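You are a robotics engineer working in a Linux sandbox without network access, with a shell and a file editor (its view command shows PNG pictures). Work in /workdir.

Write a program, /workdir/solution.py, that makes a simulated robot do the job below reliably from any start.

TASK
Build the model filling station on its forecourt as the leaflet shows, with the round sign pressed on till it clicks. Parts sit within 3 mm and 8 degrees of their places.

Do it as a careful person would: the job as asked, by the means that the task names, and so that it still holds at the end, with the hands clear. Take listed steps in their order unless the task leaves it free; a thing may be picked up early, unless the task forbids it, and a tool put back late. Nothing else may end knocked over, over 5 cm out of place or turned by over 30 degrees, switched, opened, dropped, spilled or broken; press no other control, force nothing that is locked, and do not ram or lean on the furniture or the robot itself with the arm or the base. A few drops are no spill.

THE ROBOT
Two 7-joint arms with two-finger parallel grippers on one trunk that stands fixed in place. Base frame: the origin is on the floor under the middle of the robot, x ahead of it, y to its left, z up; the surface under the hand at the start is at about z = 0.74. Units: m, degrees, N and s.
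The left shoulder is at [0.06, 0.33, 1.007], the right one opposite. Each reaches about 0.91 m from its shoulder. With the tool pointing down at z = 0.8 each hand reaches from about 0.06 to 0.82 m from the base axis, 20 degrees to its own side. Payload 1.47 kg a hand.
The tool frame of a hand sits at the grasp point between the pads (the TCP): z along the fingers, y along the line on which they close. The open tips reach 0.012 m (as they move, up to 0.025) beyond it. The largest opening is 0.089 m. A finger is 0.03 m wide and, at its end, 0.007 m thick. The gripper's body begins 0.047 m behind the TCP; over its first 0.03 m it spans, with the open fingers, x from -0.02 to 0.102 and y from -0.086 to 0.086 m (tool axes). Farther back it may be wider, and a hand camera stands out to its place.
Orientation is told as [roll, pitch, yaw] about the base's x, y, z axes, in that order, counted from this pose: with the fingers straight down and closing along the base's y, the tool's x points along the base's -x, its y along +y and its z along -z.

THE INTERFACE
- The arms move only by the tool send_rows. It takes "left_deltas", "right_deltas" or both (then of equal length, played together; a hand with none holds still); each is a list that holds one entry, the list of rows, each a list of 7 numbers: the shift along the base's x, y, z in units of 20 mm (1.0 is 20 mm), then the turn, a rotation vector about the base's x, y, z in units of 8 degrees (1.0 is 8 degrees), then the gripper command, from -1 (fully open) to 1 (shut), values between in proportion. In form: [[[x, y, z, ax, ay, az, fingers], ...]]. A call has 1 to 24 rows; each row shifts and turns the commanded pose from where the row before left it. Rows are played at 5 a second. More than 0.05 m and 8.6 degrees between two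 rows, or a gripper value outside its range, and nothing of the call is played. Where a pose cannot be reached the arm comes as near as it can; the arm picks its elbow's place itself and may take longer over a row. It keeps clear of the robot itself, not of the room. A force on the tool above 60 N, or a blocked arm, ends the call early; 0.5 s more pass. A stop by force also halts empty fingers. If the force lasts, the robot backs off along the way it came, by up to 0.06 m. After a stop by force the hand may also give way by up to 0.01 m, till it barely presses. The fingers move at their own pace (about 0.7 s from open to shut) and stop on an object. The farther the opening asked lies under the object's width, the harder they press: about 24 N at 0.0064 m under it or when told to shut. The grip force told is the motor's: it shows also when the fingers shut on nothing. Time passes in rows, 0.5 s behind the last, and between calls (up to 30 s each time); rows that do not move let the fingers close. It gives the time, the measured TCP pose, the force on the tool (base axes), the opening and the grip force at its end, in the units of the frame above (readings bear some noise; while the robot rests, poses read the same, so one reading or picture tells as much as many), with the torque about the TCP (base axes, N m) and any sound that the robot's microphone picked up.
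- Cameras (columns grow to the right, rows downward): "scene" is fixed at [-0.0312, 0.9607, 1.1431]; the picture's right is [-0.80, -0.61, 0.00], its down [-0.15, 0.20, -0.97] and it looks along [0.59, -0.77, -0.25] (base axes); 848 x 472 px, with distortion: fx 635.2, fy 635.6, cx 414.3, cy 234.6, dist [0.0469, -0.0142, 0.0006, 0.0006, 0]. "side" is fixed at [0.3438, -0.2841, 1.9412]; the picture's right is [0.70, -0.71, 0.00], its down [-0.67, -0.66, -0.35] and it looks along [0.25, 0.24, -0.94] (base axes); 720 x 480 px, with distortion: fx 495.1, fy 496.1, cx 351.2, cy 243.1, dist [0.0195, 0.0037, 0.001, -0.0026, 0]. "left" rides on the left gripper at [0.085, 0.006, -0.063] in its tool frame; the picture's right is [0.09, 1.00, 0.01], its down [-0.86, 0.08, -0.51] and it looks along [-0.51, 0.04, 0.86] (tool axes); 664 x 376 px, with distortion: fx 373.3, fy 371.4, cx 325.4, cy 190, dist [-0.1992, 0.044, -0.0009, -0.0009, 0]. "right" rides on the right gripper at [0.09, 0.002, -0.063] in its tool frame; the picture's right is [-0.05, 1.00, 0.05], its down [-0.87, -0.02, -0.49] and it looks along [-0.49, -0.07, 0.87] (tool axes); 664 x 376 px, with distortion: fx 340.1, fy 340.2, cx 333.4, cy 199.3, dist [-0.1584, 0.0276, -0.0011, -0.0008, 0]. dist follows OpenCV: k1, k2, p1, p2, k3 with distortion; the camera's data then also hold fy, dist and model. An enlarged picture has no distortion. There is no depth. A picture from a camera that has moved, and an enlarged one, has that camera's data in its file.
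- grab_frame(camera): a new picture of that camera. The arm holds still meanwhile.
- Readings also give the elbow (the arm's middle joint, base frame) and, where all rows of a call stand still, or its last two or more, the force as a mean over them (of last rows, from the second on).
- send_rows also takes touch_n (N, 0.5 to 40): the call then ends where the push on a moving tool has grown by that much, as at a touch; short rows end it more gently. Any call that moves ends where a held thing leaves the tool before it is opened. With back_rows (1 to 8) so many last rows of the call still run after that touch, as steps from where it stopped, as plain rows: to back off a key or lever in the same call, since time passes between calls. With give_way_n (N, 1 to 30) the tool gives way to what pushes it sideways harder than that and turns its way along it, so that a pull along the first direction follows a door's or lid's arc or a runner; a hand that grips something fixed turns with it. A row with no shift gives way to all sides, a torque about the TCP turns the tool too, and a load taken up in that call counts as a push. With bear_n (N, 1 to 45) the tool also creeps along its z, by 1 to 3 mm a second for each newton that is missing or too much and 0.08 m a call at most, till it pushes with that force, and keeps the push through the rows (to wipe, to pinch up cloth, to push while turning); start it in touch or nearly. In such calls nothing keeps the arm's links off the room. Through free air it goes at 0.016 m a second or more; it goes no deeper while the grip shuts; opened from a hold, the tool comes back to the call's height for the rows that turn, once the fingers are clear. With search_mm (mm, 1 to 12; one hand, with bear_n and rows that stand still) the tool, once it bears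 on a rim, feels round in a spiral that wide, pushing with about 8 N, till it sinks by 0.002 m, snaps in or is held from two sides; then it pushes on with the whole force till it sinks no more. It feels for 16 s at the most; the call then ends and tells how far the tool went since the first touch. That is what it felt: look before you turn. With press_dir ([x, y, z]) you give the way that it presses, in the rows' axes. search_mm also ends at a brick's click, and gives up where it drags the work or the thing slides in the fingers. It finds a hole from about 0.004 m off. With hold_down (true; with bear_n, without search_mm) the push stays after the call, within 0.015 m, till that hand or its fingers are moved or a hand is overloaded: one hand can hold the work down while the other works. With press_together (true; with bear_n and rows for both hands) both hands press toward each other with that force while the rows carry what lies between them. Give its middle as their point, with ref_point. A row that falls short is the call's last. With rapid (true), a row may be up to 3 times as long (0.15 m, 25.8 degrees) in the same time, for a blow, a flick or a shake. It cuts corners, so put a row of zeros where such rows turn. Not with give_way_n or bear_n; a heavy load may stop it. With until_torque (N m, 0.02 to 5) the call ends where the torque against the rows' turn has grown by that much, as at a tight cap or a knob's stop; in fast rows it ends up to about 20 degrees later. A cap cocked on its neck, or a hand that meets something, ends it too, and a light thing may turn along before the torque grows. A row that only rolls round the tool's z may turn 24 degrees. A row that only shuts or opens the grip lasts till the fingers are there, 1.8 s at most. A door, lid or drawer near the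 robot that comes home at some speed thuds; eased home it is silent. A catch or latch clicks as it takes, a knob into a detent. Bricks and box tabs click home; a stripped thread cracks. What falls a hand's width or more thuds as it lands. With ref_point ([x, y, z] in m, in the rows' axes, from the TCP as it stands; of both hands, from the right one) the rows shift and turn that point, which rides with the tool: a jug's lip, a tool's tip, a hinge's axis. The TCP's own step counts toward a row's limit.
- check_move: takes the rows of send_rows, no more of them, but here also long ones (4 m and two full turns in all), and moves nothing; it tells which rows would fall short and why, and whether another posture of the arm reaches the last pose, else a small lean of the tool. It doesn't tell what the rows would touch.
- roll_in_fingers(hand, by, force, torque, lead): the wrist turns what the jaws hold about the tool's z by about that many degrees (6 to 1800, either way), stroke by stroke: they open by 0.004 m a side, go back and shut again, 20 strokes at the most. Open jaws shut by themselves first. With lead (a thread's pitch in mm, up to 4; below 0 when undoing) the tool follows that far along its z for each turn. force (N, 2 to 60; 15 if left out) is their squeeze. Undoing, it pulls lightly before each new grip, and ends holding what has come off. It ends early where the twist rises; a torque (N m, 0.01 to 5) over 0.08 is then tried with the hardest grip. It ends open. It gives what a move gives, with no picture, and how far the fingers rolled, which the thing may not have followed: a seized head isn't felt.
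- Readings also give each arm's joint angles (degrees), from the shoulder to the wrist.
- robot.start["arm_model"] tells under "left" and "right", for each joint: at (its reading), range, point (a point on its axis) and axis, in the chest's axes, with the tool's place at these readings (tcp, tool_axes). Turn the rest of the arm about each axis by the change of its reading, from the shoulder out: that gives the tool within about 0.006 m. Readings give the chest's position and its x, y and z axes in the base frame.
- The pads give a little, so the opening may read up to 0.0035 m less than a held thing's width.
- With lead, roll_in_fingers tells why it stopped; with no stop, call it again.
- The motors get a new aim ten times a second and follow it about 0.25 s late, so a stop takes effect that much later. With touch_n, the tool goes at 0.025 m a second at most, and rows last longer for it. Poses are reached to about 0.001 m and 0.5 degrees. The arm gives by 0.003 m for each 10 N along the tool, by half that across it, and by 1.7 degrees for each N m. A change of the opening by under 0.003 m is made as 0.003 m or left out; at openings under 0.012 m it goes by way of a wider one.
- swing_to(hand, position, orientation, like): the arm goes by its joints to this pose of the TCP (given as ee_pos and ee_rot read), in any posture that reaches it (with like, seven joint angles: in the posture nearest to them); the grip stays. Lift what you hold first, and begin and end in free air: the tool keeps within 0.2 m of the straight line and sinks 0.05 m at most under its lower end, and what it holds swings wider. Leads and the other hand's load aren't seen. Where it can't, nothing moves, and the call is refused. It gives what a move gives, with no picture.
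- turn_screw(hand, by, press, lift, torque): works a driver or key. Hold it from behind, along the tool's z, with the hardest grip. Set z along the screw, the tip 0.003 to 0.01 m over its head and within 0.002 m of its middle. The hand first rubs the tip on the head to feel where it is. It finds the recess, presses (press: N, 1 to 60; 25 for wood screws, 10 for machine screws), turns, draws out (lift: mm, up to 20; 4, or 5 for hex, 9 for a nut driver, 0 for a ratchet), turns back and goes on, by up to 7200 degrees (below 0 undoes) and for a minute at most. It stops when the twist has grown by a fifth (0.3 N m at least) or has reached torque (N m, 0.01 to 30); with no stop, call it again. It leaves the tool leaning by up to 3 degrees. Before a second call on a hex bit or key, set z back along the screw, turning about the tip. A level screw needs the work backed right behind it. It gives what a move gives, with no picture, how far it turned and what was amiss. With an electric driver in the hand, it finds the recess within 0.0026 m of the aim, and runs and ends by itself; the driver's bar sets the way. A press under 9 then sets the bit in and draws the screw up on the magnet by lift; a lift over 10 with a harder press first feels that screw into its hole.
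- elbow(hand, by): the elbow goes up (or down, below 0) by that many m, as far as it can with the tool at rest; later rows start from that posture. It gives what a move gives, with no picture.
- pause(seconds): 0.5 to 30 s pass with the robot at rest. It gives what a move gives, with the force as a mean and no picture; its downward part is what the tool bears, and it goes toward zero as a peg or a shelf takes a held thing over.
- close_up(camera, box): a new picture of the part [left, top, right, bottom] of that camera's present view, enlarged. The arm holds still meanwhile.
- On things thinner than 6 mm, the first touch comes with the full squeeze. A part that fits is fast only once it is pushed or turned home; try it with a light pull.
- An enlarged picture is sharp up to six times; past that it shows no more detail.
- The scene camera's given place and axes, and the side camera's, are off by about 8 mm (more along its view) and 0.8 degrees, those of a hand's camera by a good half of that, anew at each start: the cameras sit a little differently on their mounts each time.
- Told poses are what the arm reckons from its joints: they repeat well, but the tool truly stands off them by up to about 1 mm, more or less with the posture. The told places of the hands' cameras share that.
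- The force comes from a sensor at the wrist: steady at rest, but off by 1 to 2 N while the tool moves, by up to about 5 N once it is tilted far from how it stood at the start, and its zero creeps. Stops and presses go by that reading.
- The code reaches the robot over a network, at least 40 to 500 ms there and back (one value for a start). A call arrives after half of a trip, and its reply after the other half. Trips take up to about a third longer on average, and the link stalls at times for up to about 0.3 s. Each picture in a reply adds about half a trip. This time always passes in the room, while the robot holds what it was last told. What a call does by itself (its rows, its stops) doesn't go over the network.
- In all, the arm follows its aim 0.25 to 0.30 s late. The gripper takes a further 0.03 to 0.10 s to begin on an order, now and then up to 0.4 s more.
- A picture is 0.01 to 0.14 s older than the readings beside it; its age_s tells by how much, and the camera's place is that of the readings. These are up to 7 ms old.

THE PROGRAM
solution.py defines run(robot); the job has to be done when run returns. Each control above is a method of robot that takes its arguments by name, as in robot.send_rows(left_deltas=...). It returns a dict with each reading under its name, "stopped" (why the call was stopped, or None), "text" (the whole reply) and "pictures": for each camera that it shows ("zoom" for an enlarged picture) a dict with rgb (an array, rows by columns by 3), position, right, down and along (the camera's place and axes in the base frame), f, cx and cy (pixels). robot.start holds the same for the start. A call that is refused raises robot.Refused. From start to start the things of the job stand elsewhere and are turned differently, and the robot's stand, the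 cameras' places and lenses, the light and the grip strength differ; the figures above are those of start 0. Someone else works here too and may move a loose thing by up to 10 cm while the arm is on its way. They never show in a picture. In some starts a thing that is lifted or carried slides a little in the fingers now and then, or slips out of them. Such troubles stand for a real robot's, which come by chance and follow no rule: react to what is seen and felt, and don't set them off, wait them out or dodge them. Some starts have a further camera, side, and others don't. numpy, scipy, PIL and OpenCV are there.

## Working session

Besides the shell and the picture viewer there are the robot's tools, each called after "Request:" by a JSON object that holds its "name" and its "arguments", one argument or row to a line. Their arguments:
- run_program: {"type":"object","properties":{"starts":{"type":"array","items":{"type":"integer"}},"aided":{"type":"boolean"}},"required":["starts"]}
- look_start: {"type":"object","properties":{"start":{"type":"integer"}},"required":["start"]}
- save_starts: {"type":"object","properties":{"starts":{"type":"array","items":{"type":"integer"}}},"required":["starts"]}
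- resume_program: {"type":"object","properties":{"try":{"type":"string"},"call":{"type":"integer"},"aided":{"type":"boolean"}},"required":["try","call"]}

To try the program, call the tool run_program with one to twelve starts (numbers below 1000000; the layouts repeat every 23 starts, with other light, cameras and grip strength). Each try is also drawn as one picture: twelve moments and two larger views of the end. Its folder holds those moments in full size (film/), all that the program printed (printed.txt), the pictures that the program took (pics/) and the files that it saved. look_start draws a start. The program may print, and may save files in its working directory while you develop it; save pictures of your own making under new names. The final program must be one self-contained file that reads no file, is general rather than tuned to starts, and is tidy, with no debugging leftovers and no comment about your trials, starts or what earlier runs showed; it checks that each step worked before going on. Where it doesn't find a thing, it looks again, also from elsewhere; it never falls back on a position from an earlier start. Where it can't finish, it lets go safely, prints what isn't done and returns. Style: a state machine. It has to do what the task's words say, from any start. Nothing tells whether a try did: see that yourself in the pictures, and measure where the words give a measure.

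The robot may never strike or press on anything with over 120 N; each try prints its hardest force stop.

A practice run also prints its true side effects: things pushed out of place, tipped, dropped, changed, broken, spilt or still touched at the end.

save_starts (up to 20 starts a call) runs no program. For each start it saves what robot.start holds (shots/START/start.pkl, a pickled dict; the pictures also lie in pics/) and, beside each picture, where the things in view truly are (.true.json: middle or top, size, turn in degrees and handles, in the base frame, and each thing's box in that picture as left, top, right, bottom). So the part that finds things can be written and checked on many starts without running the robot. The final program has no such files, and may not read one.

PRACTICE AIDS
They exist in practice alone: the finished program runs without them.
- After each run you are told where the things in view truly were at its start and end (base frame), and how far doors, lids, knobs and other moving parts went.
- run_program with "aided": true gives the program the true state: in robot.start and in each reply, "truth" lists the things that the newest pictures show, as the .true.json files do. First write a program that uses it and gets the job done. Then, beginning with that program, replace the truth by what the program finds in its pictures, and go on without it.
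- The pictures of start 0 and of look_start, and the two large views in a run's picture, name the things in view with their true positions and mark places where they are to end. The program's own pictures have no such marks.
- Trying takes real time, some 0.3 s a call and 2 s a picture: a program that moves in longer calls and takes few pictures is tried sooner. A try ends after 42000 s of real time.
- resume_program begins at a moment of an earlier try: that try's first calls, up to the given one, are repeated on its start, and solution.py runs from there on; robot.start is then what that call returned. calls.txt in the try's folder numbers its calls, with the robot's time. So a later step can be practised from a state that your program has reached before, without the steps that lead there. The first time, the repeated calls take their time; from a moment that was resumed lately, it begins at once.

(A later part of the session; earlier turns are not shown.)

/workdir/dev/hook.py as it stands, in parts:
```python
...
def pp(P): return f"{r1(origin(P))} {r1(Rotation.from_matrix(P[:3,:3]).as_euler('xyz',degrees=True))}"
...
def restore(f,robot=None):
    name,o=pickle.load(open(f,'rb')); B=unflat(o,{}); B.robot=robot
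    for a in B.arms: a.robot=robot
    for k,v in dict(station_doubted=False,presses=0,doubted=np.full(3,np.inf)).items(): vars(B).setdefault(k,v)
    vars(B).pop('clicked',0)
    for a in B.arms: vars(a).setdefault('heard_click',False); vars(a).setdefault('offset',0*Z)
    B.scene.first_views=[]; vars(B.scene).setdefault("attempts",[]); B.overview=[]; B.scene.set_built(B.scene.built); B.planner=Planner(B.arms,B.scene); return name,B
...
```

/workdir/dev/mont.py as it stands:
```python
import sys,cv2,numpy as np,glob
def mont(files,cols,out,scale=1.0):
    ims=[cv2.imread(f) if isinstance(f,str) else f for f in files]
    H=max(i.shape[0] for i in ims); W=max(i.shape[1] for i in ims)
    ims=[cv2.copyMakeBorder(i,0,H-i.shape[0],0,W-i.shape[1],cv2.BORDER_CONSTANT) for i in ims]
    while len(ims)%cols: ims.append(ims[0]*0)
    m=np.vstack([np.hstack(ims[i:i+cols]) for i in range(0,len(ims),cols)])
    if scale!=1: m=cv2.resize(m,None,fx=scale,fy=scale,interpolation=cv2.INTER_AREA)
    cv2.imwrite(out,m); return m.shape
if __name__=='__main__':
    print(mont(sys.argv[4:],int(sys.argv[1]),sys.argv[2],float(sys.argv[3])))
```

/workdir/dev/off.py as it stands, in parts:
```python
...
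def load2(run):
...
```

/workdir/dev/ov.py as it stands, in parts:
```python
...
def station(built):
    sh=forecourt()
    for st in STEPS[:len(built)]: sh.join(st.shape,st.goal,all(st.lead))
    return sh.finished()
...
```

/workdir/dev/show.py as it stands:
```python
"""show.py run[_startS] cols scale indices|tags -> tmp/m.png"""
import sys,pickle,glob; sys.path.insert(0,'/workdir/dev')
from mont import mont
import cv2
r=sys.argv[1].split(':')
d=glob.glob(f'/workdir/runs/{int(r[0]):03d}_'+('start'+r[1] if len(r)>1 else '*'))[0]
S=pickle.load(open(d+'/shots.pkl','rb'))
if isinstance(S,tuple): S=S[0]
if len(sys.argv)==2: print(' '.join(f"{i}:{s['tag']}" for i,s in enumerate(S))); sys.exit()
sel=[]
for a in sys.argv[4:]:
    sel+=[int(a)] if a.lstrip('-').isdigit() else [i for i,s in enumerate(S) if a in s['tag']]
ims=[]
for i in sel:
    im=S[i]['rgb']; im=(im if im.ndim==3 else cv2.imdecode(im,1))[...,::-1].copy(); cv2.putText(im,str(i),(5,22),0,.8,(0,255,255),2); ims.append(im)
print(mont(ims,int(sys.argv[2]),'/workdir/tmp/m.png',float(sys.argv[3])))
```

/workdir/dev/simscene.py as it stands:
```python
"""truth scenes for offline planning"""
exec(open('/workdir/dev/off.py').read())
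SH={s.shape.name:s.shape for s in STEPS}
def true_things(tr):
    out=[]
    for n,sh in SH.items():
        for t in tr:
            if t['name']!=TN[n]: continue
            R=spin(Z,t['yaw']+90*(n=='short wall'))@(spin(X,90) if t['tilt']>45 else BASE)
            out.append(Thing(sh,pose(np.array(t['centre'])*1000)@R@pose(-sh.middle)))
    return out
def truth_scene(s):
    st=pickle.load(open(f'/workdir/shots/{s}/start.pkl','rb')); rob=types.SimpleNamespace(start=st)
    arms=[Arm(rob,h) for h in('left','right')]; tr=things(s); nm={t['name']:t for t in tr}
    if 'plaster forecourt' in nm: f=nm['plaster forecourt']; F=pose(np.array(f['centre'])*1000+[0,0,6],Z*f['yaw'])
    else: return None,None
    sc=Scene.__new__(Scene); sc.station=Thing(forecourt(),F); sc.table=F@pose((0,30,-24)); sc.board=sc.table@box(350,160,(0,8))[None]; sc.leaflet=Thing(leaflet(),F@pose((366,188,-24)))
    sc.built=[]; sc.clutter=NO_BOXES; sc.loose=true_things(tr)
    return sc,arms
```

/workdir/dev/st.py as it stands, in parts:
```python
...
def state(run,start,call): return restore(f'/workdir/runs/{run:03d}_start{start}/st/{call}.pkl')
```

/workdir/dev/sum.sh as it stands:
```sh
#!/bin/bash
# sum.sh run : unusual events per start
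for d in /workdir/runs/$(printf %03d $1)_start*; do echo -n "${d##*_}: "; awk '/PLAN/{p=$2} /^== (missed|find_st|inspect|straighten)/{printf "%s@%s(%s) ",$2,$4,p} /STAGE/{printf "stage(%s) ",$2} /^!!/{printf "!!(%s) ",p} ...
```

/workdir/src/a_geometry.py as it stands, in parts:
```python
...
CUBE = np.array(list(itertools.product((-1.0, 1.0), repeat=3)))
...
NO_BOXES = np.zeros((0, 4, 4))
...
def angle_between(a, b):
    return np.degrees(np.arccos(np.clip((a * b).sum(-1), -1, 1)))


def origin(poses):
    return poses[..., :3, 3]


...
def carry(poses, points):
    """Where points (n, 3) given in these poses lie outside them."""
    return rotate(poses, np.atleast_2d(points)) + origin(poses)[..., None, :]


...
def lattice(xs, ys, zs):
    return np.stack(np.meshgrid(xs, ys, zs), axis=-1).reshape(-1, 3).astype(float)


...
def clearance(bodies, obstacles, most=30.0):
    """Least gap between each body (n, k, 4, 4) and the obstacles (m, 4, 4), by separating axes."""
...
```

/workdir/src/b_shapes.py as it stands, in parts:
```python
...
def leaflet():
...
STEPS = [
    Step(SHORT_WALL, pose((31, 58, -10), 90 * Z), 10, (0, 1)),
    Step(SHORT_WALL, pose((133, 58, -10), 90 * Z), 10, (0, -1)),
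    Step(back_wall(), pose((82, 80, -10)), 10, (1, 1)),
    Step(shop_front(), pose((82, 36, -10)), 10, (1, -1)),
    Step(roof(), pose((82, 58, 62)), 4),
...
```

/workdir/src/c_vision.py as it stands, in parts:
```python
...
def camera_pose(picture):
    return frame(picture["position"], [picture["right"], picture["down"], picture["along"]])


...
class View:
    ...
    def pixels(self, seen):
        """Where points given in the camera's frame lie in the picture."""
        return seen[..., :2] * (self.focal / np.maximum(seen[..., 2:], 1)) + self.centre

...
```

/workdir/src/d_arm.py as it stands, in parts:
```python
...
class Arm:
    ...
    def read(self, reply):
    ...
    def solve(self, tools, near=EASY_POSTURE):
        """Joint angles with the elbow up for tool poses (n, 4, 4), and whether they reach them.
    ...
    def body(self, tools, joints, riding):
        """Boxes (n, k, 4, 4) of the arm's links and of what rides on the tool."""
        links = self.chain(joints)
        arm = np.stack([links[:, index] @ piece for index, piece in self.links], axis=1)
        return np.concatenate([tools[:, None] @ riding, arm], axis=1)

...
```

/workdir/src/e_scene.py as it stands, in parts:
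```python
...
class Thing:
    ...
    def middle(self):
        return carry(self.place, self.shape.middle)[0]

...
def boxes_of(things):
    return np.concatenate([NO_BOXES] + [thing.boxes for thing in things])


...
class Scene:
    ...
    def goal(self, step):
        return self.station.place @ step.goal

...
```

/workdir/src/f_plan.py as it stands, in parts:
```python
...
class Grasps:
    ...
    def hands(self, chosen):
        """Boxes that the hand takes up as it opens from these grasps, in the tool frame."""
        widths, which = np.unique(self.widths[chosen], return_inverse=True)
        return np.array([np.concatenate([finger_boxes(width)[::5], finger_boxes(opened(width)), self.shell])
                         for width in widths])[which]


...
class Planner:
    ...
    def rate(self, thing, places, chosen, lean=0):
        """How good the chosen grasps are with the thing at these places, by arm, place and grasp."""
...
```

```bash
cd /workdir && bash dev/sum.sh 36; cat dev/st.py; grep -n "^== choose\|^!!\|PLAN" runs/036_start65/log.txt | tail -22; grep -n "^== choose\|^!!\|PLAN" runs/036_start50/log.txt | tail -16; sed -n 200,334p src/b_shapes.py
```

```text
start47: !!() stage(taxi) !!(taxi) stage(taxi) !!(taxi) inspect@802(taxi) 
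start50: missed@407(column) inspect@496(canopy) stage(pole) !!(pole) stage(sign) inspect@783(taxi) 
start56: inspect@605(taxi) 
start59: inspect@596(taxi) 
start65: stage(canopy) stage(canopy) stage(canopy) stage(canopy) stage(canopy) !!(pole) !!(pole) !!(pole) !!(pole) !!(pole) !!(pole) 
"""state(run,start,call) -> name, Builder (offline)"""
import sys,os,glob,re,time
sys.path.insert(0,'/workdir/dev')
exec(open('/workdir/dev/simscene.py').read())
_h=open('/workdir/dev/hook.py').read()
exec(_h[_h.index('def unflat'):_h.index('for _n in STATES')])
def state(run,start,call): return restore(f'/workdir/runs/{run:03d}_start{start}/st/{call}.pkl')
805:== choose call 516 real 1349
818:   PLAN canopy left w54.0 tilt 0/0 [-11.0, -0.0, 24.5] [180.0, 0.0, 0.0] STAGE
849:== choose call 543 real 1412
863:   PLAN canopy left w54.0 tilt 0/0 [11.0, 0.0, 24.5] [180.0, 0.0, 180.0] STAGE
897:== choose call 574 real 1472
911:   PLAN canopy left w54.0 tilt 0/0 [-30.0, 0.0, 24.5] [180.0, 0.0, 0.0] STAGE
949:== choose call 609 real 1550
961:   PLAN canopy right w54.0 tilt 10/10 [-21.9, 0.0, 26.1] [180.0, -10.0, 0.0] 
1001:== choose call 639 real 1615
1014:   PLAN pole left w12.0 tilt 30/30 [0.0, -1.6, 107.3] [180.0, 30.0, 90.0] 
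1064:== choose call 679 real 1706
1076:!! Trouble('there is no way to bring the sign to its place')
1131:== choose call 734 real 1801
1143:!! Trouble('there is no way to bring the sign to its place')
1198:== choose call 789 real 1898
1210:!! Trouble('there is no way to bring the sign to its place')
1264:== choose call 843 real 2002
1276:!! Trouble('there is no way to bring the sign to its place')
1331:== choose call 898 real 2108
1342:!! Trouble('there is no way to bring the sign to its place')
1399:== choose call 954 real 2221
1411:!! Trouble('there is no way to bring the sign to its place')
881:!! Trouble('there is no way to bring the pole to its place')
936:== choose call 598 real 1793
946:   PLAN pole left w12.0 tilt 23/20 [-0.0, 15.8, 99.2] [180.0, -20.0, -90.0] 
954:== choose call 610 real 1845
966:   PLAN pole left w12.0 tilt 18/20 [0.0, -0.7, 86.0] [180.0, -20.0, -90.0] 
975:== choose call 625 real 1877
989:   PLAN pole left w12.0 tilt 20/20 [-0.0, 3.1, 80.4] [180.0, -20.0, -90.0] 
998:== choose call 642 real 1914
1011:   PLAN pole left w12.0 tilt 20/20 [0.0, -0.7, 86.0] [180.0, -20.0, -90.0] 
1057:== choose call 679 real 2021
1070:   PLAN sign left w44.0 tilt 4/0 [-0.0, 20.4, 20.0] [90.0, 90.0, 0.0] STAGE
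1104:== choose call 711 real 2100
1115:   PLAN sign left w44.0 tilt 25/69 [0.5, 25.9, 29.9] [-132.7, -58.6, -132.7] 
1163:== choose call 748 real 2189
1175:   PLAN taxi right w42.2 tilt 60/60 [-52.4, 0.0, 33.9] [180.0, -60.0, 0.0] 
1221:== choose call 783 real 2279
    shape.block(box(78, 27, (0, 12)), "white")
    shape.patch(box(76, 27, (2, 10)), [Y, -Y], "red", 0.4, outlined=False)
    for x in (-60, 60):
        shape.patch(box((x - 3.8, x + 3.8), 3.8, (0, 1)), [-Z], "grey", 0.3)
    shape.hold(Y, 54, (0, 0, 8.5), (-30, 0, 8.5), (30, 0, 8.5))
    return shape.finished()


def pole():
    shape = Shape("pole", ups=(Z, Y, X), racked=True)
    shape.block(box(6, 4, (0, 94)), "steel")
    shape.block(box(4, 2.3, (94, 99.5)), "steel", 0.1)
    for axis, width in ((X, 12), (Y, 8)):
        shape.hold(axis, width, (0, 0, 88), (0, 0, 72), (0, 0, 54))
    return shape.finished()


def sign():
    shape = Shape("sign", ups=(Y, Z), usual=2, play=4)
    shape.block(box(10, 7, (0, 11)), "yellow", 0.5)
    disc = pose(31 * Z)
    spokes = rotate(spin(Y, np.arange(0, 360, 22.5)), X)
    for angle in (0, 45, 90, 135):
        shape.solid(disc @ spin(Y, angle) @ box(21, 5.15, 8.7))
    shape.dots(carry(disc, 22 * spokes), spokes, "yellow")
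    for side in (Y, -Y):
        face = pose(5.15 * side) @ disc
        shape.dots(carry(face, 18.5 * spokes), side, "red")
        shape.dots(carry(face, 14.5 * spokes[np.abs(spokes[:, 2]) > 0.6]), side, "white", 0.5)
        for radius, outer in ((22, spokes), (17, side + 0 * spokes)):
            ring = [carry(face, radius * spokes), side + 0 * spokes, outer, np.cross(spokes, Y)]
            shape.edges = np.concatenate([shape.edges] + 2 * [np.stack(ring, axis=1)])
    shape.hold(Y, 10.3, (0, 0, 36))
    for spoke in spokes[[0, 1, 2, -1, -2]]:
        shape.hold(spoke, 44, (0, 0, 31))
    return shape.finished()


def taxi():
    shape = Shape("taxi", period=360, ups=(Z, Y, -Y), play=2)
    for piece in (box(58, 18.5, (5, 16.5)), box(47, 20.3, (5, 20)), box(41, 20.8, (0, 15)),
                  box((-30, 16), 16.8, (20, 25.5)), box((-26, 11), 15.5, (25.5, 32)), box((-10, -4), 7, (32, 35.7))):
        shape.solid(piece)
    for x, z in (((-52, -36), 20.5), ((-24, -13), 32), ((-1, 9), 32), ((23, 36), 21), ((38, 53), 19.5)):
        shape.patch(box(x, 14, (z - 1, z)), [Z], "yellow", 0.3, outlined=False)
    shape.patch(box((-10.2, -4.1), 7, (34.7, 35.7)), [Z], "white", 0.3)
    shape.patch(box(20, 20.8, (7, 16)), [Y, -Y], "yellow", 0.7, outlined=False)
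    for side in (1, -1):
        flank = np.array([1, side, 1])
        shape.outline(flank * [(56.8, 0, 16.9), (56.8, 17.4, 16), (47.3, 19.5, 18.8), (33, 19.8, 19.6), (-34, 19.8, 19.9),
                               (-46.7, 19.6, 19.5), (-56.8, 17.5, 17.9), (-56.8, 0, 18.9)], Z, closed=False)
        for foot, head, pillar in ((-32.1, -23, -3.6), (20.2, 9.6, -1.5)):
            shape.outline(flank * [(foot, 18.1, 20.3), (pillar, 18, 20.1), (pillar, 15.4, 31), (head, 15.5, 31.3)],
                          flank * [0, 1, 0.2])
        shape.dots(flank * [(x, 16.8, 25.5) for x in (-23, -15, -8, 3, 10)], flank * [0, 1, 0.2], "dark", 0.5)
        arch = np.array([(-9.6, 20, 4.6), (-6, 20.5, 14.8), (0, 21, 17.9), (6, 20.5, 14.8), (9.6, 20, 4.6)])
        shape.outline(flank * np.concatenate([arch - 34 * X, arch + 34 * X]), side * Y, closed=False)
        for head, foot in ((10.7, 20.1), (-26, -33.1)):
            normal = (np.sign(head), 0, 0.8)
            shape.outline(flank * [(head, 0, 31.6), (head, 14, 30.8), (foot, 16.6, 21.2), (foot, 0, 21.3)], normal, False)
            shape.dots(flank * [((head + foot) / 2, y, 26.3) for y in (3, 9)], normal, "dark", 0.2)
        shape.dots(flank * [(57.1, 4, 13.5)], X, "dark", 0.1)
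        shape.dots(flank * [(-57.3, 12, 15)], -X, "red", 0.1)
    shape.hold(Y, 42.2, *[(x, 0, 14) for x in (-40, -20, 0, 20, 40)])
    return shape.finished()


def forecourt():
    def level(x, y, half_x, half_y, z):
        return box((x - half_x, x + half_x), (y - half_y, y + half_y), (z - 1, z))

    shape = Shape("forecourt", period=360)
    shape.block(box(150, 95, (-16, 0)), "white", 0.05)
    shape.patch(box(150, 95, (-1, 0)), [Z], "white", outlined=False)
    shape.patch(level(-68, 57, 75, 31, 0.4), [Z], "grass")
    shape.patch(level(-40, -66, 43.5, 22.7, 0), [Z], "grey", 0.2)
    shape.solid(level(-40, -12, 78, 14, 4) @ np.diag([1, 1, 7, 1]) @ pose(-0.86 * Z))
    for rim in ((82, 58, 55.3, 26.3, 0), (82, 58, 46.7, 17.7, 0), (118, -62, 6.3, 4.3, 0),
                (-100, -12, 6.3, 6.3, 4), (20, -12, 6.3, 6.3, 4),
                (-60, -12, 10.3, 7.3, 4), (-20, -12, 10.3, 7.3, 4), (-100, -66, 1.1, 23, 0), (20, -66, 1.1, 23, 0)):
        shape.outline(carry(level(*rim), np.array([Z + X + Y, Z + X - Y, Z - X - Y, Z - X + Y])), Z)
    return shape.finished()


def leaflet():
    shape, sheet = Shape("leaflet", period=360), Shape("sheet")
    sheet.dots(lattice(np.arange(-200, 201, 25), [0], np.arange(10, 300, 25)), -Y, "bright", 10)
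    sheet.outline([(-210, 0, 300), (-210, 0, 150), (-210, 0, 70), (-210, 0, 0),
                   (210, 0, 0), (210, 0, 70), (210, 0, 150), (210, 0, 300)], -Y, closed=False)
    sheet.solid(box(214, (0, 12), (0, 304)))
    shape.join(sheet, spin(X, -27))
    shape.solid(box(214, (65, 195), (0, 110)))
    return shape.finished()


@dataclass(eq=False)
class Step:
    """A step of the leaflet: the part, its pose on the forecourt, and how it goes in."""
    shape: Shape
    goal: np.ndarray
    depth: float  # of its seat
    lead: tuple = (0, 0)  # the corner of its foot that is leaned into a tight socket first
    proud: float = 2.2  # how far over its place it may come to rest and still be let go
    clicks: bool = False

    @property
    def side(self):
        return np.array([*self.lead, 0.0])

    @property
    def corner(self):
        return self.side * np.diag(self.shape.solids[0])[:3]

    def entering(self, outward, height, lean=1.0):
        """Its pose over the goal, leaned toward the leading corner and shifted that way."""
        tilt = lean * self.side * np.minimum(4, np.degrees(1 / np.diag(self.shape.solids[0])[:3]))
        return pose(self.corner + outward * self.side + height * Z, np.cross(Z, tilt)) @ pose(-self.corner)


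SHORT_WALL, COLUMN = short_wall(), column()
STEPS = [
    Step(SHORT_WALL, pose((31, 58, -10), 90 * Z), 10, (0, 1)),
    Step(SHORT_WALL, pose((133, 58, -10), 90 * Z), 10, (0, -1)),
    Step(back_wall(), pose((82, 80, -10)), 10, (1, 1)),
    Step(shop_front(), pose((82, 36, -10)), 10, (1, -1)),
    Step(roof(), pose((82, 58, 62)), 4),
    Step(pump("red"), pose((-60, -12, -4)), 8, (-1, -1)),
    Step(pump("green"), pose((-20, -12, -4)), 8, (1, -1)),
    Step(COLUMN, pose((-100, -12, -10)), 14, (-1, -1)),
    Step(COLUMN, pose((20, -12, -10)), 14, (1, -1)),
    Step(canopy(), pose((-40, -12, 86)), 5),
    Step(pole(), pose((118, -62, -12)), 12, (1, -1)),
    Step(sign(), pose((118, -62, 82)), 6, proud=4, clicks=True),
    Step(taxi(), pose((-40, -66, -2)), 2, proud=4),
]
```

View /workdir/runs/036_start65/film.png

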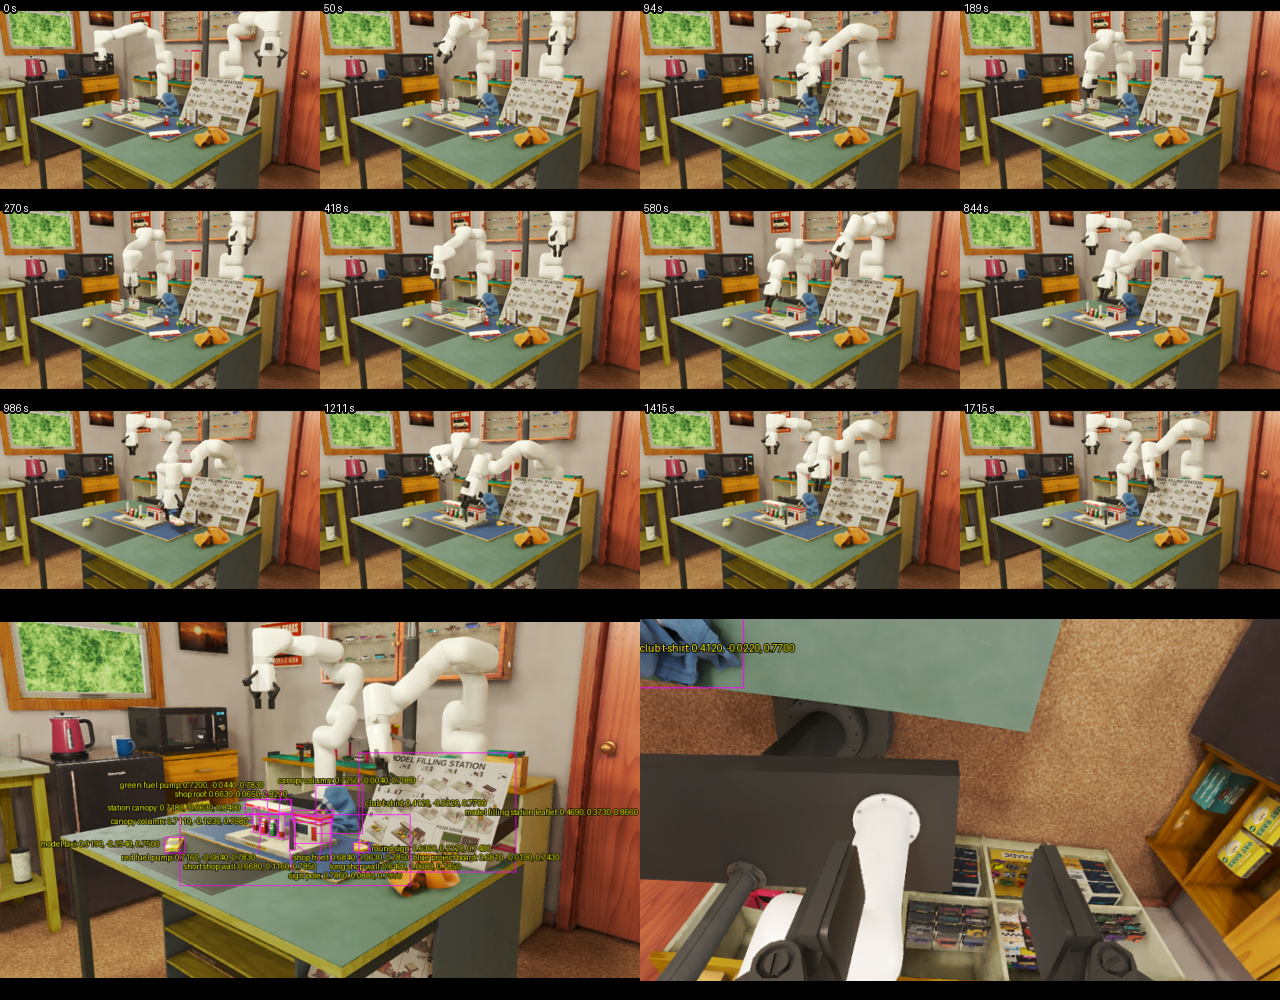

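```bash
cd /workdir && cat > tmp/p1.py <<'E'
exec(open('/workdir/dev/st.py').read())
name,B=state(36,65,734); P=B.planner; sc=B.scene
step=STEPS[11]; th=[t for t in sc.loose if t.shape is step.shape][0]; print(pp(th.place), th.middle)
G=P.grasps[step.shape]; ev=np.arange(len(G.merits)); print(len(ev))
put=P.rate(th,sc.goal(step)[None],ev); print('put',np.isfinite(put).sum((1,2)))
for w in np.unique(G.widths): print(w,np.isfinite(put[:,:,G.widths==w]).sum((1,2)))
for lean in (0,5,-5,12,-12,19,-19):
    tk=P.rate(th,th.place@step.shape.twins,ev,lean); print(lean,'take',np.isfinite(tk).sum((1,2)),'both',np.isfinite(tk+put).sum((1,2)))
cl=sc.clutter; d=norm(origin(cl)[:,:2]-th.middle[:2],axis=1); print(np.c_[origin(cl)[d<70],norm(cl[d<70][:,:3,:3],axis=1)].round())
E
python3 tmp/p1.py | head -70; grep -n "review\|^     canopy" runs/036_start65/log.txt | sed -n '/^7[2-9][0-9]:/,/^9[7-9][0-9]:/p' | grep canopy | head
```

```text
[622.1 198.3 749.3] [ 92.8   0.5 148.3] [635.75042128 220.38458448 748.00060661]
5250
put [400 289]
10.3 [0 0]
44.0 [400 289]
0 take [0 0] both [0 0]
5 take [0 0] both [0 0]
-5 take [0 0] both [0 0]
12 take [0 0] both [0 0]
-12 take [0 0] both [0 0]
19 take [0 0] both [0 0]
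-19 take [0 0] both [0 0]
[[605. 190. 748.   4.   4.   6.]
 [606. 205. 748.   4.   4.   6.]
 [607. 210. 748.   4.   4.   6.]
 [611. 245. 748.   4.   4.   6.]
 [600. 191. 748.   4.   4.   6.]
 [600. 196. 748.   4.   4.   6.]
 [601. 201. 748.   4.   4.   6.]
 [601. 206. 748.   4.   4.   6.]
 [602. 211. 748.   4.   4.   6.]
 [607. 251. 748.   4.   4.   6.]
 [607. 255. 748.   4.   4.   6.]
 [608. 260. 748.   4.   4.   6.]
 [595. 192. 748.   4.   4.   6.]
 [595. 196. 748.   4.   4.   6.]
 [596. 201. 748.   4.   4.   6.]
 [597. 206. 748.   4.   4.   6.]
 [597. 211. 748.   4.   4.   6.]
 [601. 246. 748.   4.   4.   6.]
 [602. 251. 748.   4.   4.   6.]
 [603. 261. 748.   4.   4.   6.]
 [604. 266. 748.   4.   4.   6.]
 [604. 271. 748.   4.   4.   6.]
 [590. 192. 748.   4.   4.   6.]
 [590. 197. 748.   4.   4.   6.]
 [592. 207. 748.   4.   4.   6.]
 [592. 212. 748.   4.   4.   6.]
 [596. 247. 748.   4.   4.   6.]
 [597. 252. 748.   4.   4.   6.]
 [598. 262. 748.   4.   4.   6.]
 [599. 267. 748.   4.   4.   6.]
 [599. 272. 748.   4.   4.   6.]
 [585. 193. 748.   4.   4.   6.]
 [585. 198. 748.   4.   4.   6.]
 [586. 203. 748.   4.   4.   6.]
 [587. 208. 748.   4.   4.   6.]
 [587. 213. 748.   4.   4.   6.]
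 [591. 247. 748.   4.   4.   6.]
 [592. 252. 748.   4.   4.   6.]
 [592. 257. 748.   4.   4.   6.]
 [593. 262. 748.   4.   4.   6.]
 [594. 267. 748.   4.   4.   6.]
 [594. 272. 748.   4.   4.   6.]
 [580. 193. 748.   4.   4.   6.]
 [580. 198. 748.   4.   4.   6.]
 [581. 203. 748.   4.   4.   6.]
 [582. 208. 748.   4.   4.   6.]
 [582. 213. 748.   4.   4.   6.]
 [586. 248. 748.   4.   4.   6.]
 [587. 253. 748.   4.   4.   6.]
 [587. 258. 748.   4.   4.   6.]
 [588. 263. 748.   4.   4.   6.]
 [589. 268. 748.   4.   4.   6.]
 [591. 226. 748.  13.  13.   6.]
 [619. 265. 749.  13.  13.   6.]]
765:     canopy 0.80 [712.6, 234.2, 741.0] [-0.1, -0.0, -89.7]
817:     canopy 0.80 [730.1, 235.6, 741.0] [0.4, 0.1, 60.1]
862:     canopy 0.82 [730.8, 236.3, 741.4] [0.2, 0.1, 60.3]
910:     canopy 0.83 [731.0, 235.8, 741.2] [-0.1, -0.2, -120.1]
960:     canopy 0.78 [551.9, -86.6, 741.6] [0.2, 0.1, 90.0]
```

```bash
cd /workdir && cat > tmp/p1.py <<'E'
exec(open('/workdir/dev/st.py').read())
name,B=state(36,65,734); P=B.planner; sc=B.scene
step=STEPS[11]; th=[t for t in sc.loose if t.shape is step.shape][0]; print(pp(th.place), th.middle, pp(sc.leaflet.place))
G=P.grasps[step.shape]; ev=np.arange(len(G.merits))
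tools=(th.place@step.shape.twins)[:,None]@G.tools; tilts=angle_between(tools[...,:3,2],-Z)
w=np.argwhere(tilts<95); hands=tools[w[:,0],w[:,1],None]@G.hands(w[:,1])
fl=clearance(hands,sc.floor,2.)>1.5; w=w[fl]; hands=hands[fl]; print(len(w))
T=tools[w[:,0],w[:,1]]
c=dict(clutter=clearance(hands,sc.clutter,10.),station=clearance(hands,sc.station.boxes,10.),leaflet=clearance(hands,sc.leaflet.boxes,10.))
for i,a in enumerate(B.arms):
    j,r=a.solve(T); c['reach%d'%i]=r*10.; c['links%d'%i]=clearance(a.body(T,j,NO_BOXES),sc.leaflet.boxes,29.)-6
for k,v in c.items(): print(k,(v>2).sum(),v.max().round(1))
ok=(c['clutter']>2)&(c['station']>2)
for i in np.nonzero(ok)[0][:60]: print(round(tilts[tuple(w[i])]),pp(T[i]),{k:round(v[i]) for k,v in c.items()})
E
python3 tmp/p1.py | head -70; grep -n "picture" runs/036_start65/log.txt | sed -n '/^106[0-9]/,+2p' | head -3
```

```text
[622.1 198.3 749.3] [ 92.8   0.5 148.3] [635.75042128 220.38458448 748.00060661] [563.6 360.8 733.7] [ 0.   0.  83.1]
298
clutter 0 -0.9
station 258 10.0
leaflet 286 10.0
reach0 282 10.0
links0 254 23.0
reach1 32 10.0
links1 226 23.0
1068:   picture 146 left
1071:   picture 147 left
1073:   picture 148 left
```

```bash
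cd /workdir && python3 dev/show.py 36:65 2 1.0 146 147; cat >> tmp/p1.py <<'E'
o=np.argsort(-c['clutter'])[:12]
for i in o: print(round(tilts[tuple(w[i])]),pp(T[i]),{k:round(v[i],1) for k,v in c.items()}, clearance(hands[i:i+1],sc.clutter[norm(sc.clutter[:,:3,0],axis=1)<5],10.))
E
python3 tmp/p1.py | tail -12
```

```text
(377, 1328, 3)
50 [636.9 214.  771.3] [-179.   -49.7   79.9] {'clutter': np.float64(-0.9), 'station': np.float64(-24.4), 'leaflet': np.float64(10.0), 'reach0': np.float64(10.0), 'links0': np.float64(23.0), 'reach1': np.float64(10.0), 'links1': np.float64(23.0)} [1.59838036]
50 [636.9 214.  771.3] [-179.   -49.7   79.9] {'clutter': np.float64(-0.9), 'station': np.float64(-24.4), 'leaflet': np.float64(10.0), 'reach0': np.float64(10.0), 'links0': np.float64(23.0), 'reach1': np.float64(10.0), 'links1': np.float64(23.0)} [1.59838036]
60 [636.3 210.1 769.1] [-178.7  -59.7   79.6] {'clutter': np.float64(-1.1), 'station': np.float64(-29.9), 'leaflet': np.float64(10.0), 'reach0': np.float64(10.0), 'links0': np.float64(17.5), 'reach1': np.float64(10.0), 'links1': np.float64(23.0)} [-1.13995534]
60 [636.3 210.1 769.1] [-178.7  -59.7   79.6] {'clutter': np.float64(-1.1), 'station': np.float64(-29.9), 'leaflet': np.float64(10.0), 'reach0': np.float64(10.0), 'links0': np.float64(17.5), 'reach1': np.float64(10.0), 'links1': np.float64(23.0)} [-1.13995534]
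40 [637.6 218.2 772.8] [-179.1  -39.7   80.2] {'clutter': np.float64(-1.2), 'station': np.float64(-2.4), 'leaflet': np.float64(10.0), 'reach0': np.float64(10.0), 'links0': np.float64(23.0), 'reach1': np.float64(10.0), 'links1': np.float64(23.0)} [3.5669809]
40 [637.6 218.2 772.8] [179.1  39.7 -99.8] {'clutter': np.float64(-1.2), 'station': np.float64(-7.5), 'leaflet': np.float64(10.0), 'reach0': np.float64(10.0), 'links0': np.float64(23.0), 'reach1': np.float64(10.0), 'links1': np.float64(23.0)} [3.5669809]
40 [637.6 218.2 772.8] [-179.1  -39.7   80.2] {'clutter': np.float64(-1.2), 'station': np.float64(-2.4), 'leaflet': np.float64(10.0), 'reach0': np.float64(10.0), 'links0': np.float64(23.0), 'reach1': np.float64(10.0), 'links1': np.float64(23.0)} [3.5669809]
40 [637.6 218.2 772.8] [179.1  39.7 -99.8] {'clutter': np.float64(-1.2), 'station': np.float64(-7.5), 'leaflet': np.float64(10.0), 'reach0': np.float64(10.0), 'links0': np.float64(23.0), 'reach1': np.float64(10.0), 'links1': np.float64(23.0)} [3.5669809]
30 [638.3 222.6 773.6] [-179.2  -29.7   80.3] {'clutter': np.float64(-1.2), 'station': np.float64(0.8), 'leaflet': np.float64(10.0), 'reach0': np.float64(10.0), 'links0': np.float64(23.0), 'reach1': np.float64(10.0), 'links1': np.float64(23.0)} [1.25973777]
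30 [638.3 222.6 773.6] [179.2  29.7 -99.7] {'clutter': np.float64(-1.2), 'station': np.float64(-1.0), 'leaflet': np.float64(10.0), 'reach0': np.float64(10.0), 'links0': np.float64(23.0), 'reach1': np.float64(10.0), 'links1': np.float64(23.0)} [1.25973777]
30 [638.3 222.6 773.6] [-179.2  -29.7   80.3] {'clutter': np.float64(-1.2), 'station': np.float64(0.8), 'leaflet': np.float64(10.0), 'reach0': np.float64(10.0), 'links0': np.float64(23.0), 'reach1': np.float64(10.0), 'links1': np.float64(23.0)} [1.25973777]
30 [638.3 222.6 773.6] [179.2  29.7 -99.7] {'clutter': np.float64(-1.2), 'station': np.float64(-1.0), 'leaflet': np.float64(10.0), 'reach0': np.float64(10.0), 'links0': np.float64(23.0), 'reach1': np.float64(10.0), 'links1': np.float64(23.0)} [1.25973777]
```

View /workdir/tmp/m.png

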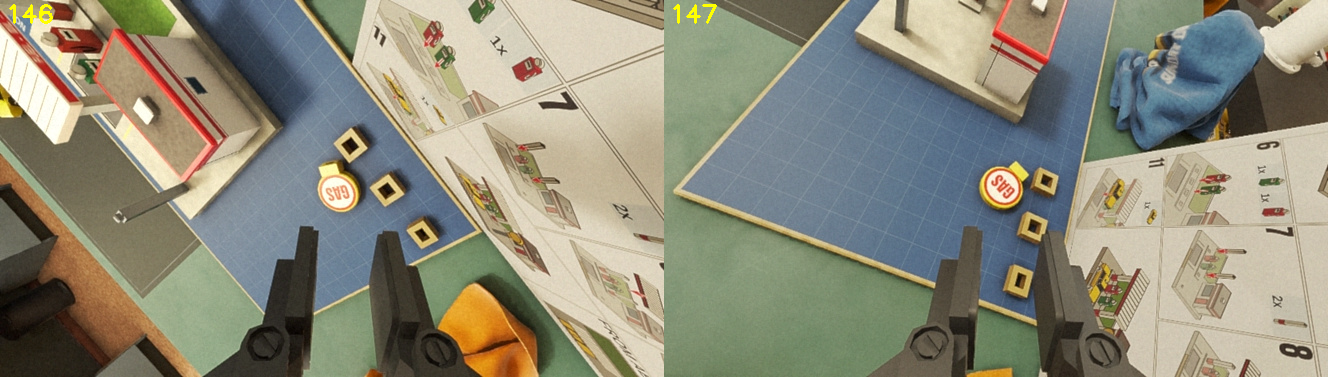

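```bash
cd /workdir && cat dev/simscene.py dev/pl.py dev/truth.py; ls shots | wc -l; ls shots | sort -n | tr '\n' ' '
```

```text
"""truth scenes for offline planning"""
exec(open('/workdir/dev/off.py').read())
SH={s.shape.name:s.shape for s in STEPS}
def true_things(tr):
    out=[]
    for n,sh in SH.items():
        for t in tr:
            if t['name']!=TN[n]: continue
            R=spin(Z,t['yaw']+90*(n=='short wall'))@(spin(X,90) if t['tilt']>45 else BASE)
            out.append(Thing(sh,pose(np.array(t['centre'])*1000)@R@pose(-sh.middle)))
    return out
def truth_scene(s):
    st=pickle.load(open(f'/workdir/shots/{s}/start.pkl','rb')); rob=types.SimpleNamespace(start=st)
    arms=[Arm(rob,h) for h in('left','right')]; tr=things(s); nm={t['name']:t for t in tr}
    if 'plaster forecourt' in nm: f=nm['plaster forecourt']; F=pose(np.array(f['centre'])*1000+[0,0,6],Z*f['yaw'])
    else: return None,None
    sc=Scene.__new__(Scene); sc.station=Thing(forecourt(),F); sc.table=F@pose((0,30,-24)); sc.board=sc.table@box(350,160,(0,8))[None]; sc.leaflet=Thing(leaflet(),F@pose((366,188,-24)))
    sc.built=[]; sc.clutter=NO_BOXES; sc.loose=true_things(tr)
    return sc,arms
"""pl.py runs: plan the whole job offline"""
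import sys; runs=sys.argv[1:]; __name__='x'
exec(open('/workdir/dev/ev.py').read())
def scene_of(run):
    f=f'/workdir/tmp/clutter_{run}.pkl'; import os
    sc,vs,tr,start=setup(run); sc.loose=true_things(tr); V,S=load2(run)[:2]
    if not os.path.exists(f): sc.map_clutter(vs,[V[i] for i,s in enumerate(S) if s['tag'] in('orient','calibrate')]); pickle.dump(sc.clutter,open(f,'wb'))
    sc.clutter=pickle.load(open(f,'rb'))
    rob=types.SimpleNamespace(start=start); arms=[Arm(rob,h) for h in('left','right')]
    for a in arms: a.tool=a.home; a.joints=a.solve(a.home[None])[0][0]
    return sc,arms
for run in runs:
    sc,arms=scene_of(run); P=Planner(arms,sc); out=[]; t0=time.time()
    for step in STEPS:
        for k in range(3):
            try: p=P.plan(step)
            except Trouble: out.append(step.shape.name[:6]+':FAIL'); th=[t for t in sc.loose if t.shape is step.shape][0]; break
            tl=lambda Q:round(angle_between((Q@p.grasp)[:3,2],-Z)); th=p.thing
            out.append(f"{step.shape.name[:4]}:{p.arm.side[0]}{p.width:.0f}/{tl(th.place)}/{tl(sc.goal(p.step))}"+(f"L{p.lean}" if p.lean else "")+('' if p.step is step else 'STAGE'))
            if p.step is step: break
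            th.place=sc.goal(p.step)
        sc.loose.remove(th); sc.set_built(sc.built+[step])
    print(run[4:],len(sc.clutter),f'{time.time()-t0:.0f}s',' '.join(out),flush=True)
import json,glob,pickle,numpy as np
def things(s):
    T={}
    for f in glob.glob(f'/workdir/shots/{s}/pics/*.true.json'):
        for t in json.load(open(f))['things']:
            if 'size' in t: T[(t['name'],tuple(t['centre']))]=t
    return [T[k] for k in sorted(T)]
35
0 1 2 3 4 5 6 7 8 9 10 11 12 13 14 15 16 17 18 19 20 21 22 23 25 27 33 46 48 50 56 69 71 102 140 
```

```bash
cd /workdir && cat > tmp/ho.py <<'E'
exec(open('/workdir/dev/st.py').read())
ims=[]
for d in sorted(glob.glob('/workdir/runs/03[3-6]_start*')):
    fs=sorted(glob.glob(d+'/st/*.pkl'),key=lambda f:int(f.split('/')[-1][:-4]))
    for f in fs:
        n,B=restore(f)
        if n=='choose': break
    sc=B.scene; F=inv(sc.station.place); im=np.full((200,330,3),255,np.uint8)
    def dr(boxes,col,fill):
        for b in boxes:
            p=carry(F@b,CUBE)[:,:2]; p=np.c_[np.where(p[:,0].mean()>0,p[:,0]-180+165,p[:,0]+340),190-p[:,1]]
            h=cv2.convexHull(np.int32(p*16))
            if abs(origin(F@b)[0])>170: cv2.fillConvexPoly(im,h,col,cv2.LINE_AA,4) if fill else cv2.polylines(im,[h],True,col,1,cv2.LINE_AA,4)
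    s=norm(sc.clutter[:,:3,0],axis=1)
    dr(sc.clutter[s<4],(80,160,220),1); dr(boxes_of(sc.loose),(200,0,0),0)
    cv2.putText(im,d.split('start')[1],(150,15),0,.5,(0,0,0),1); ims.append(im)
print(mont(ims,4,'/workdir/tmp/m.png',1))
E
python3 tmp/ho.py
```

```text
Traceback (most recent call last):
  File "/workdir/tmp/ho.py", line 6, in <module>
    n,B=restore(f)
        ~~~~~~~^^^
  File "<string>", line 16, in restore
AttributeError: 'NoneType' object has no attribute 'first_views' and no __dict__ for setting new attributes
```

View /workdir/tmp/m.png

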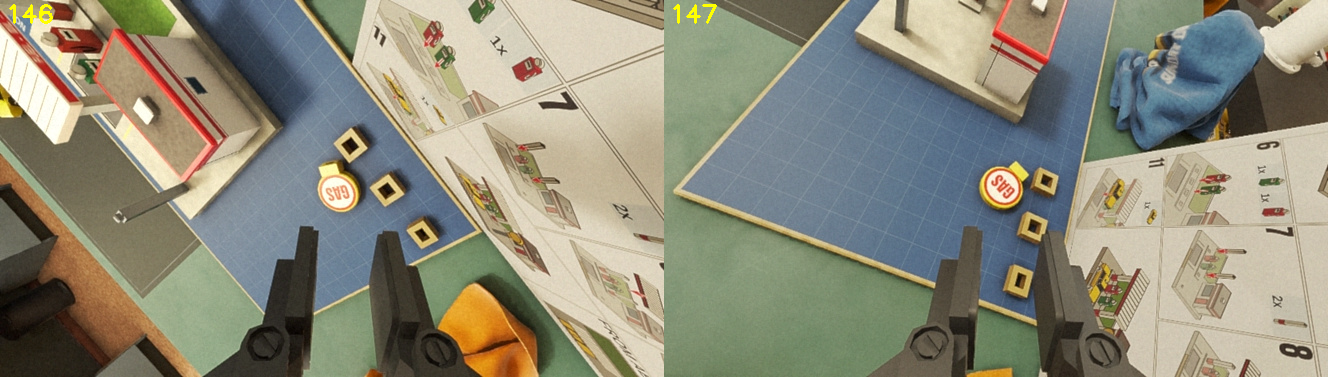

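```bash
cd /workdir && sed -i 's/    for f in fs:/    for f in fs:\n        if pickle.load(open(f,"rb"))[0]!="choose": continue/' tmp/ho.py && python3 tmp/ho.py
```

```text
(1000, 1320, 3)
```

View /workdir/tmp/m.png

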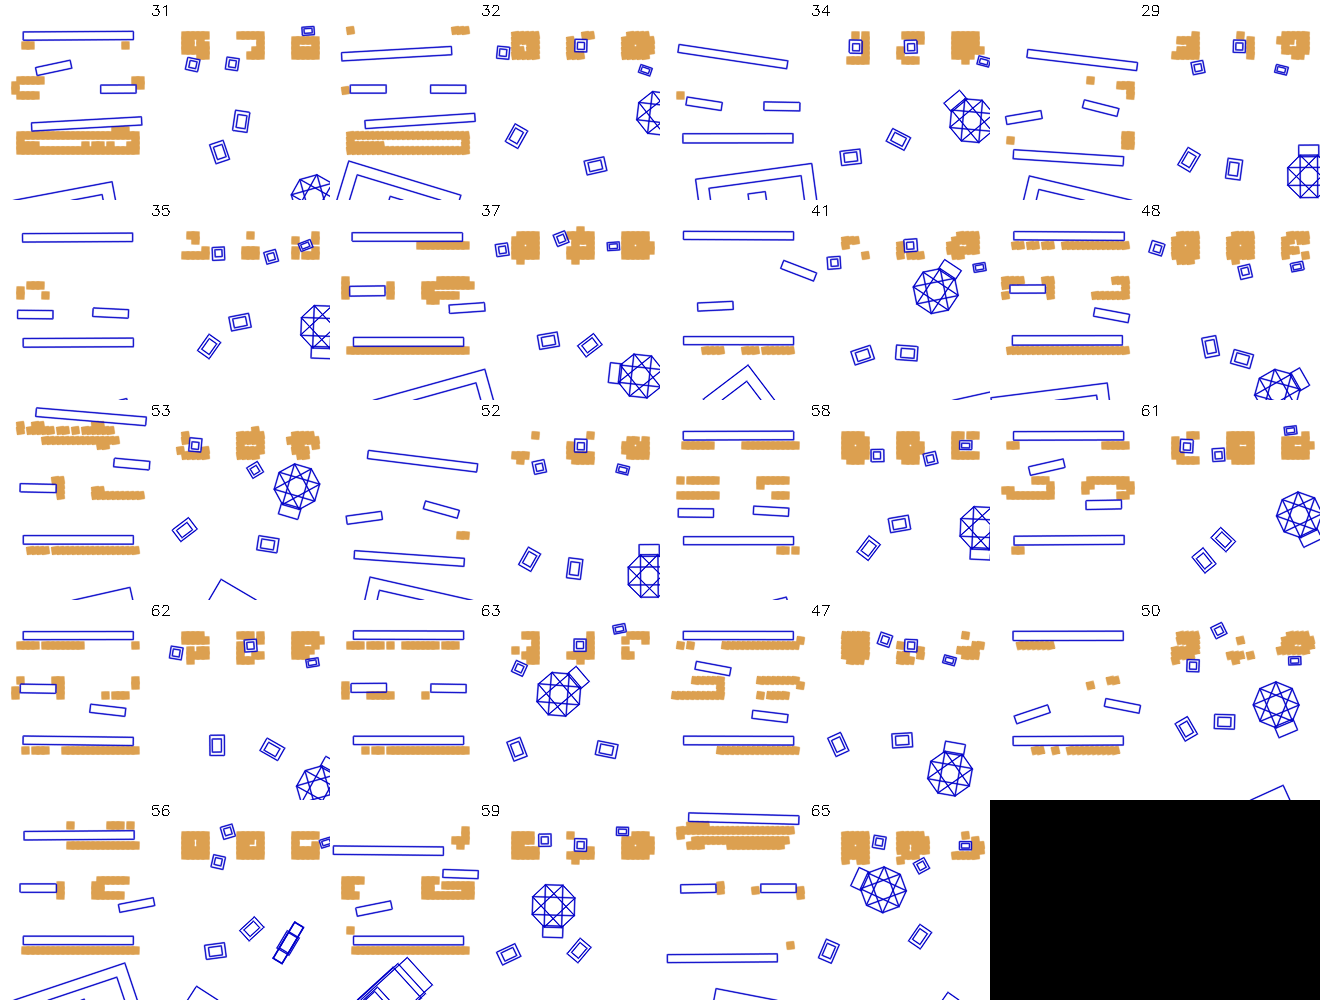

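```bash
cd /workdir && cat > tmp/ho2.py <<'E'
exec(open('/workdir/dev/st.py').read())
V,S,tr,calls,start=load2('036_start65'); name,B=state(36,65,734); F=B.scene.station.place
def rect(v,x0,x1,y0,y1,z,k=3):
    xs,ys=np.meshgrid(np.arange(x0,x1,1/k),np.arange(y1,y0,-1/k)); P=np.stack([xs,ys,z+0*xs],-1)
    px=v.pixels(carry(inv(v.camera)@F,P.reshape(-1,3))).reshape(*xs.shape,2)
    return cv2.remap(v.rgb[...,::-1].copy(),np.float32(px),None,cv2.INTER_LINEAR)
H=[(210,145,12,12),(265,145,12,12),(320,145,12,10),(-262,155,61,10),(-262,50,61,10),(-302,102,23.6,10),(-222,102,23.6,10)]
import sys; top=float(sys.argv[1])
ims=[]
for c,n in (((265,145,-10),2),((-262,100,-10),4)):
    got=[]
    for i in range(146,len(S)):
        s=S[i]; cam=camera_pose(s); q=carry(inv(cam)@F,c)[0]
        if abs(q[0]/q[2])<.55 and abs(q[1]/q[2])<.3: got.append((norm(q),i))
    for _,i in sorted(got)[:n]:
        v=V[i]; ctr=v.pixels(carry(inv(v.camera)@F,c))[0]; k=2.5
        M=np.array([[k,0,330-k*ctr[0]],[0,k,190-k*ctr[1]]]); im=cv2.warpAffine(v.rgb[...,::-1].copy(),M,(660,380),flags=cv2.INTER_CUBIC)
        for x,y,a,b in H:
            for z in (top,-16):
                for u in v.pixels(carry(inv(v.camera)@F,lattice([x-a,x+a],[y-b,y+b],[z]))):
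                    u=M@[*u,1]; cv2.circle(im,(int(u[0]*16),int(u[1]*16)),28,(255,0,255) if z==top else (0,255,0),-1,cv2.LINE_AA,4)
        ims.append(im)
print(mont(ims,2,'/workdir/tmp/m.png',1))
E
python3 tmp/ho2.py -6
```

```text
(1140, 1320, 3)
```

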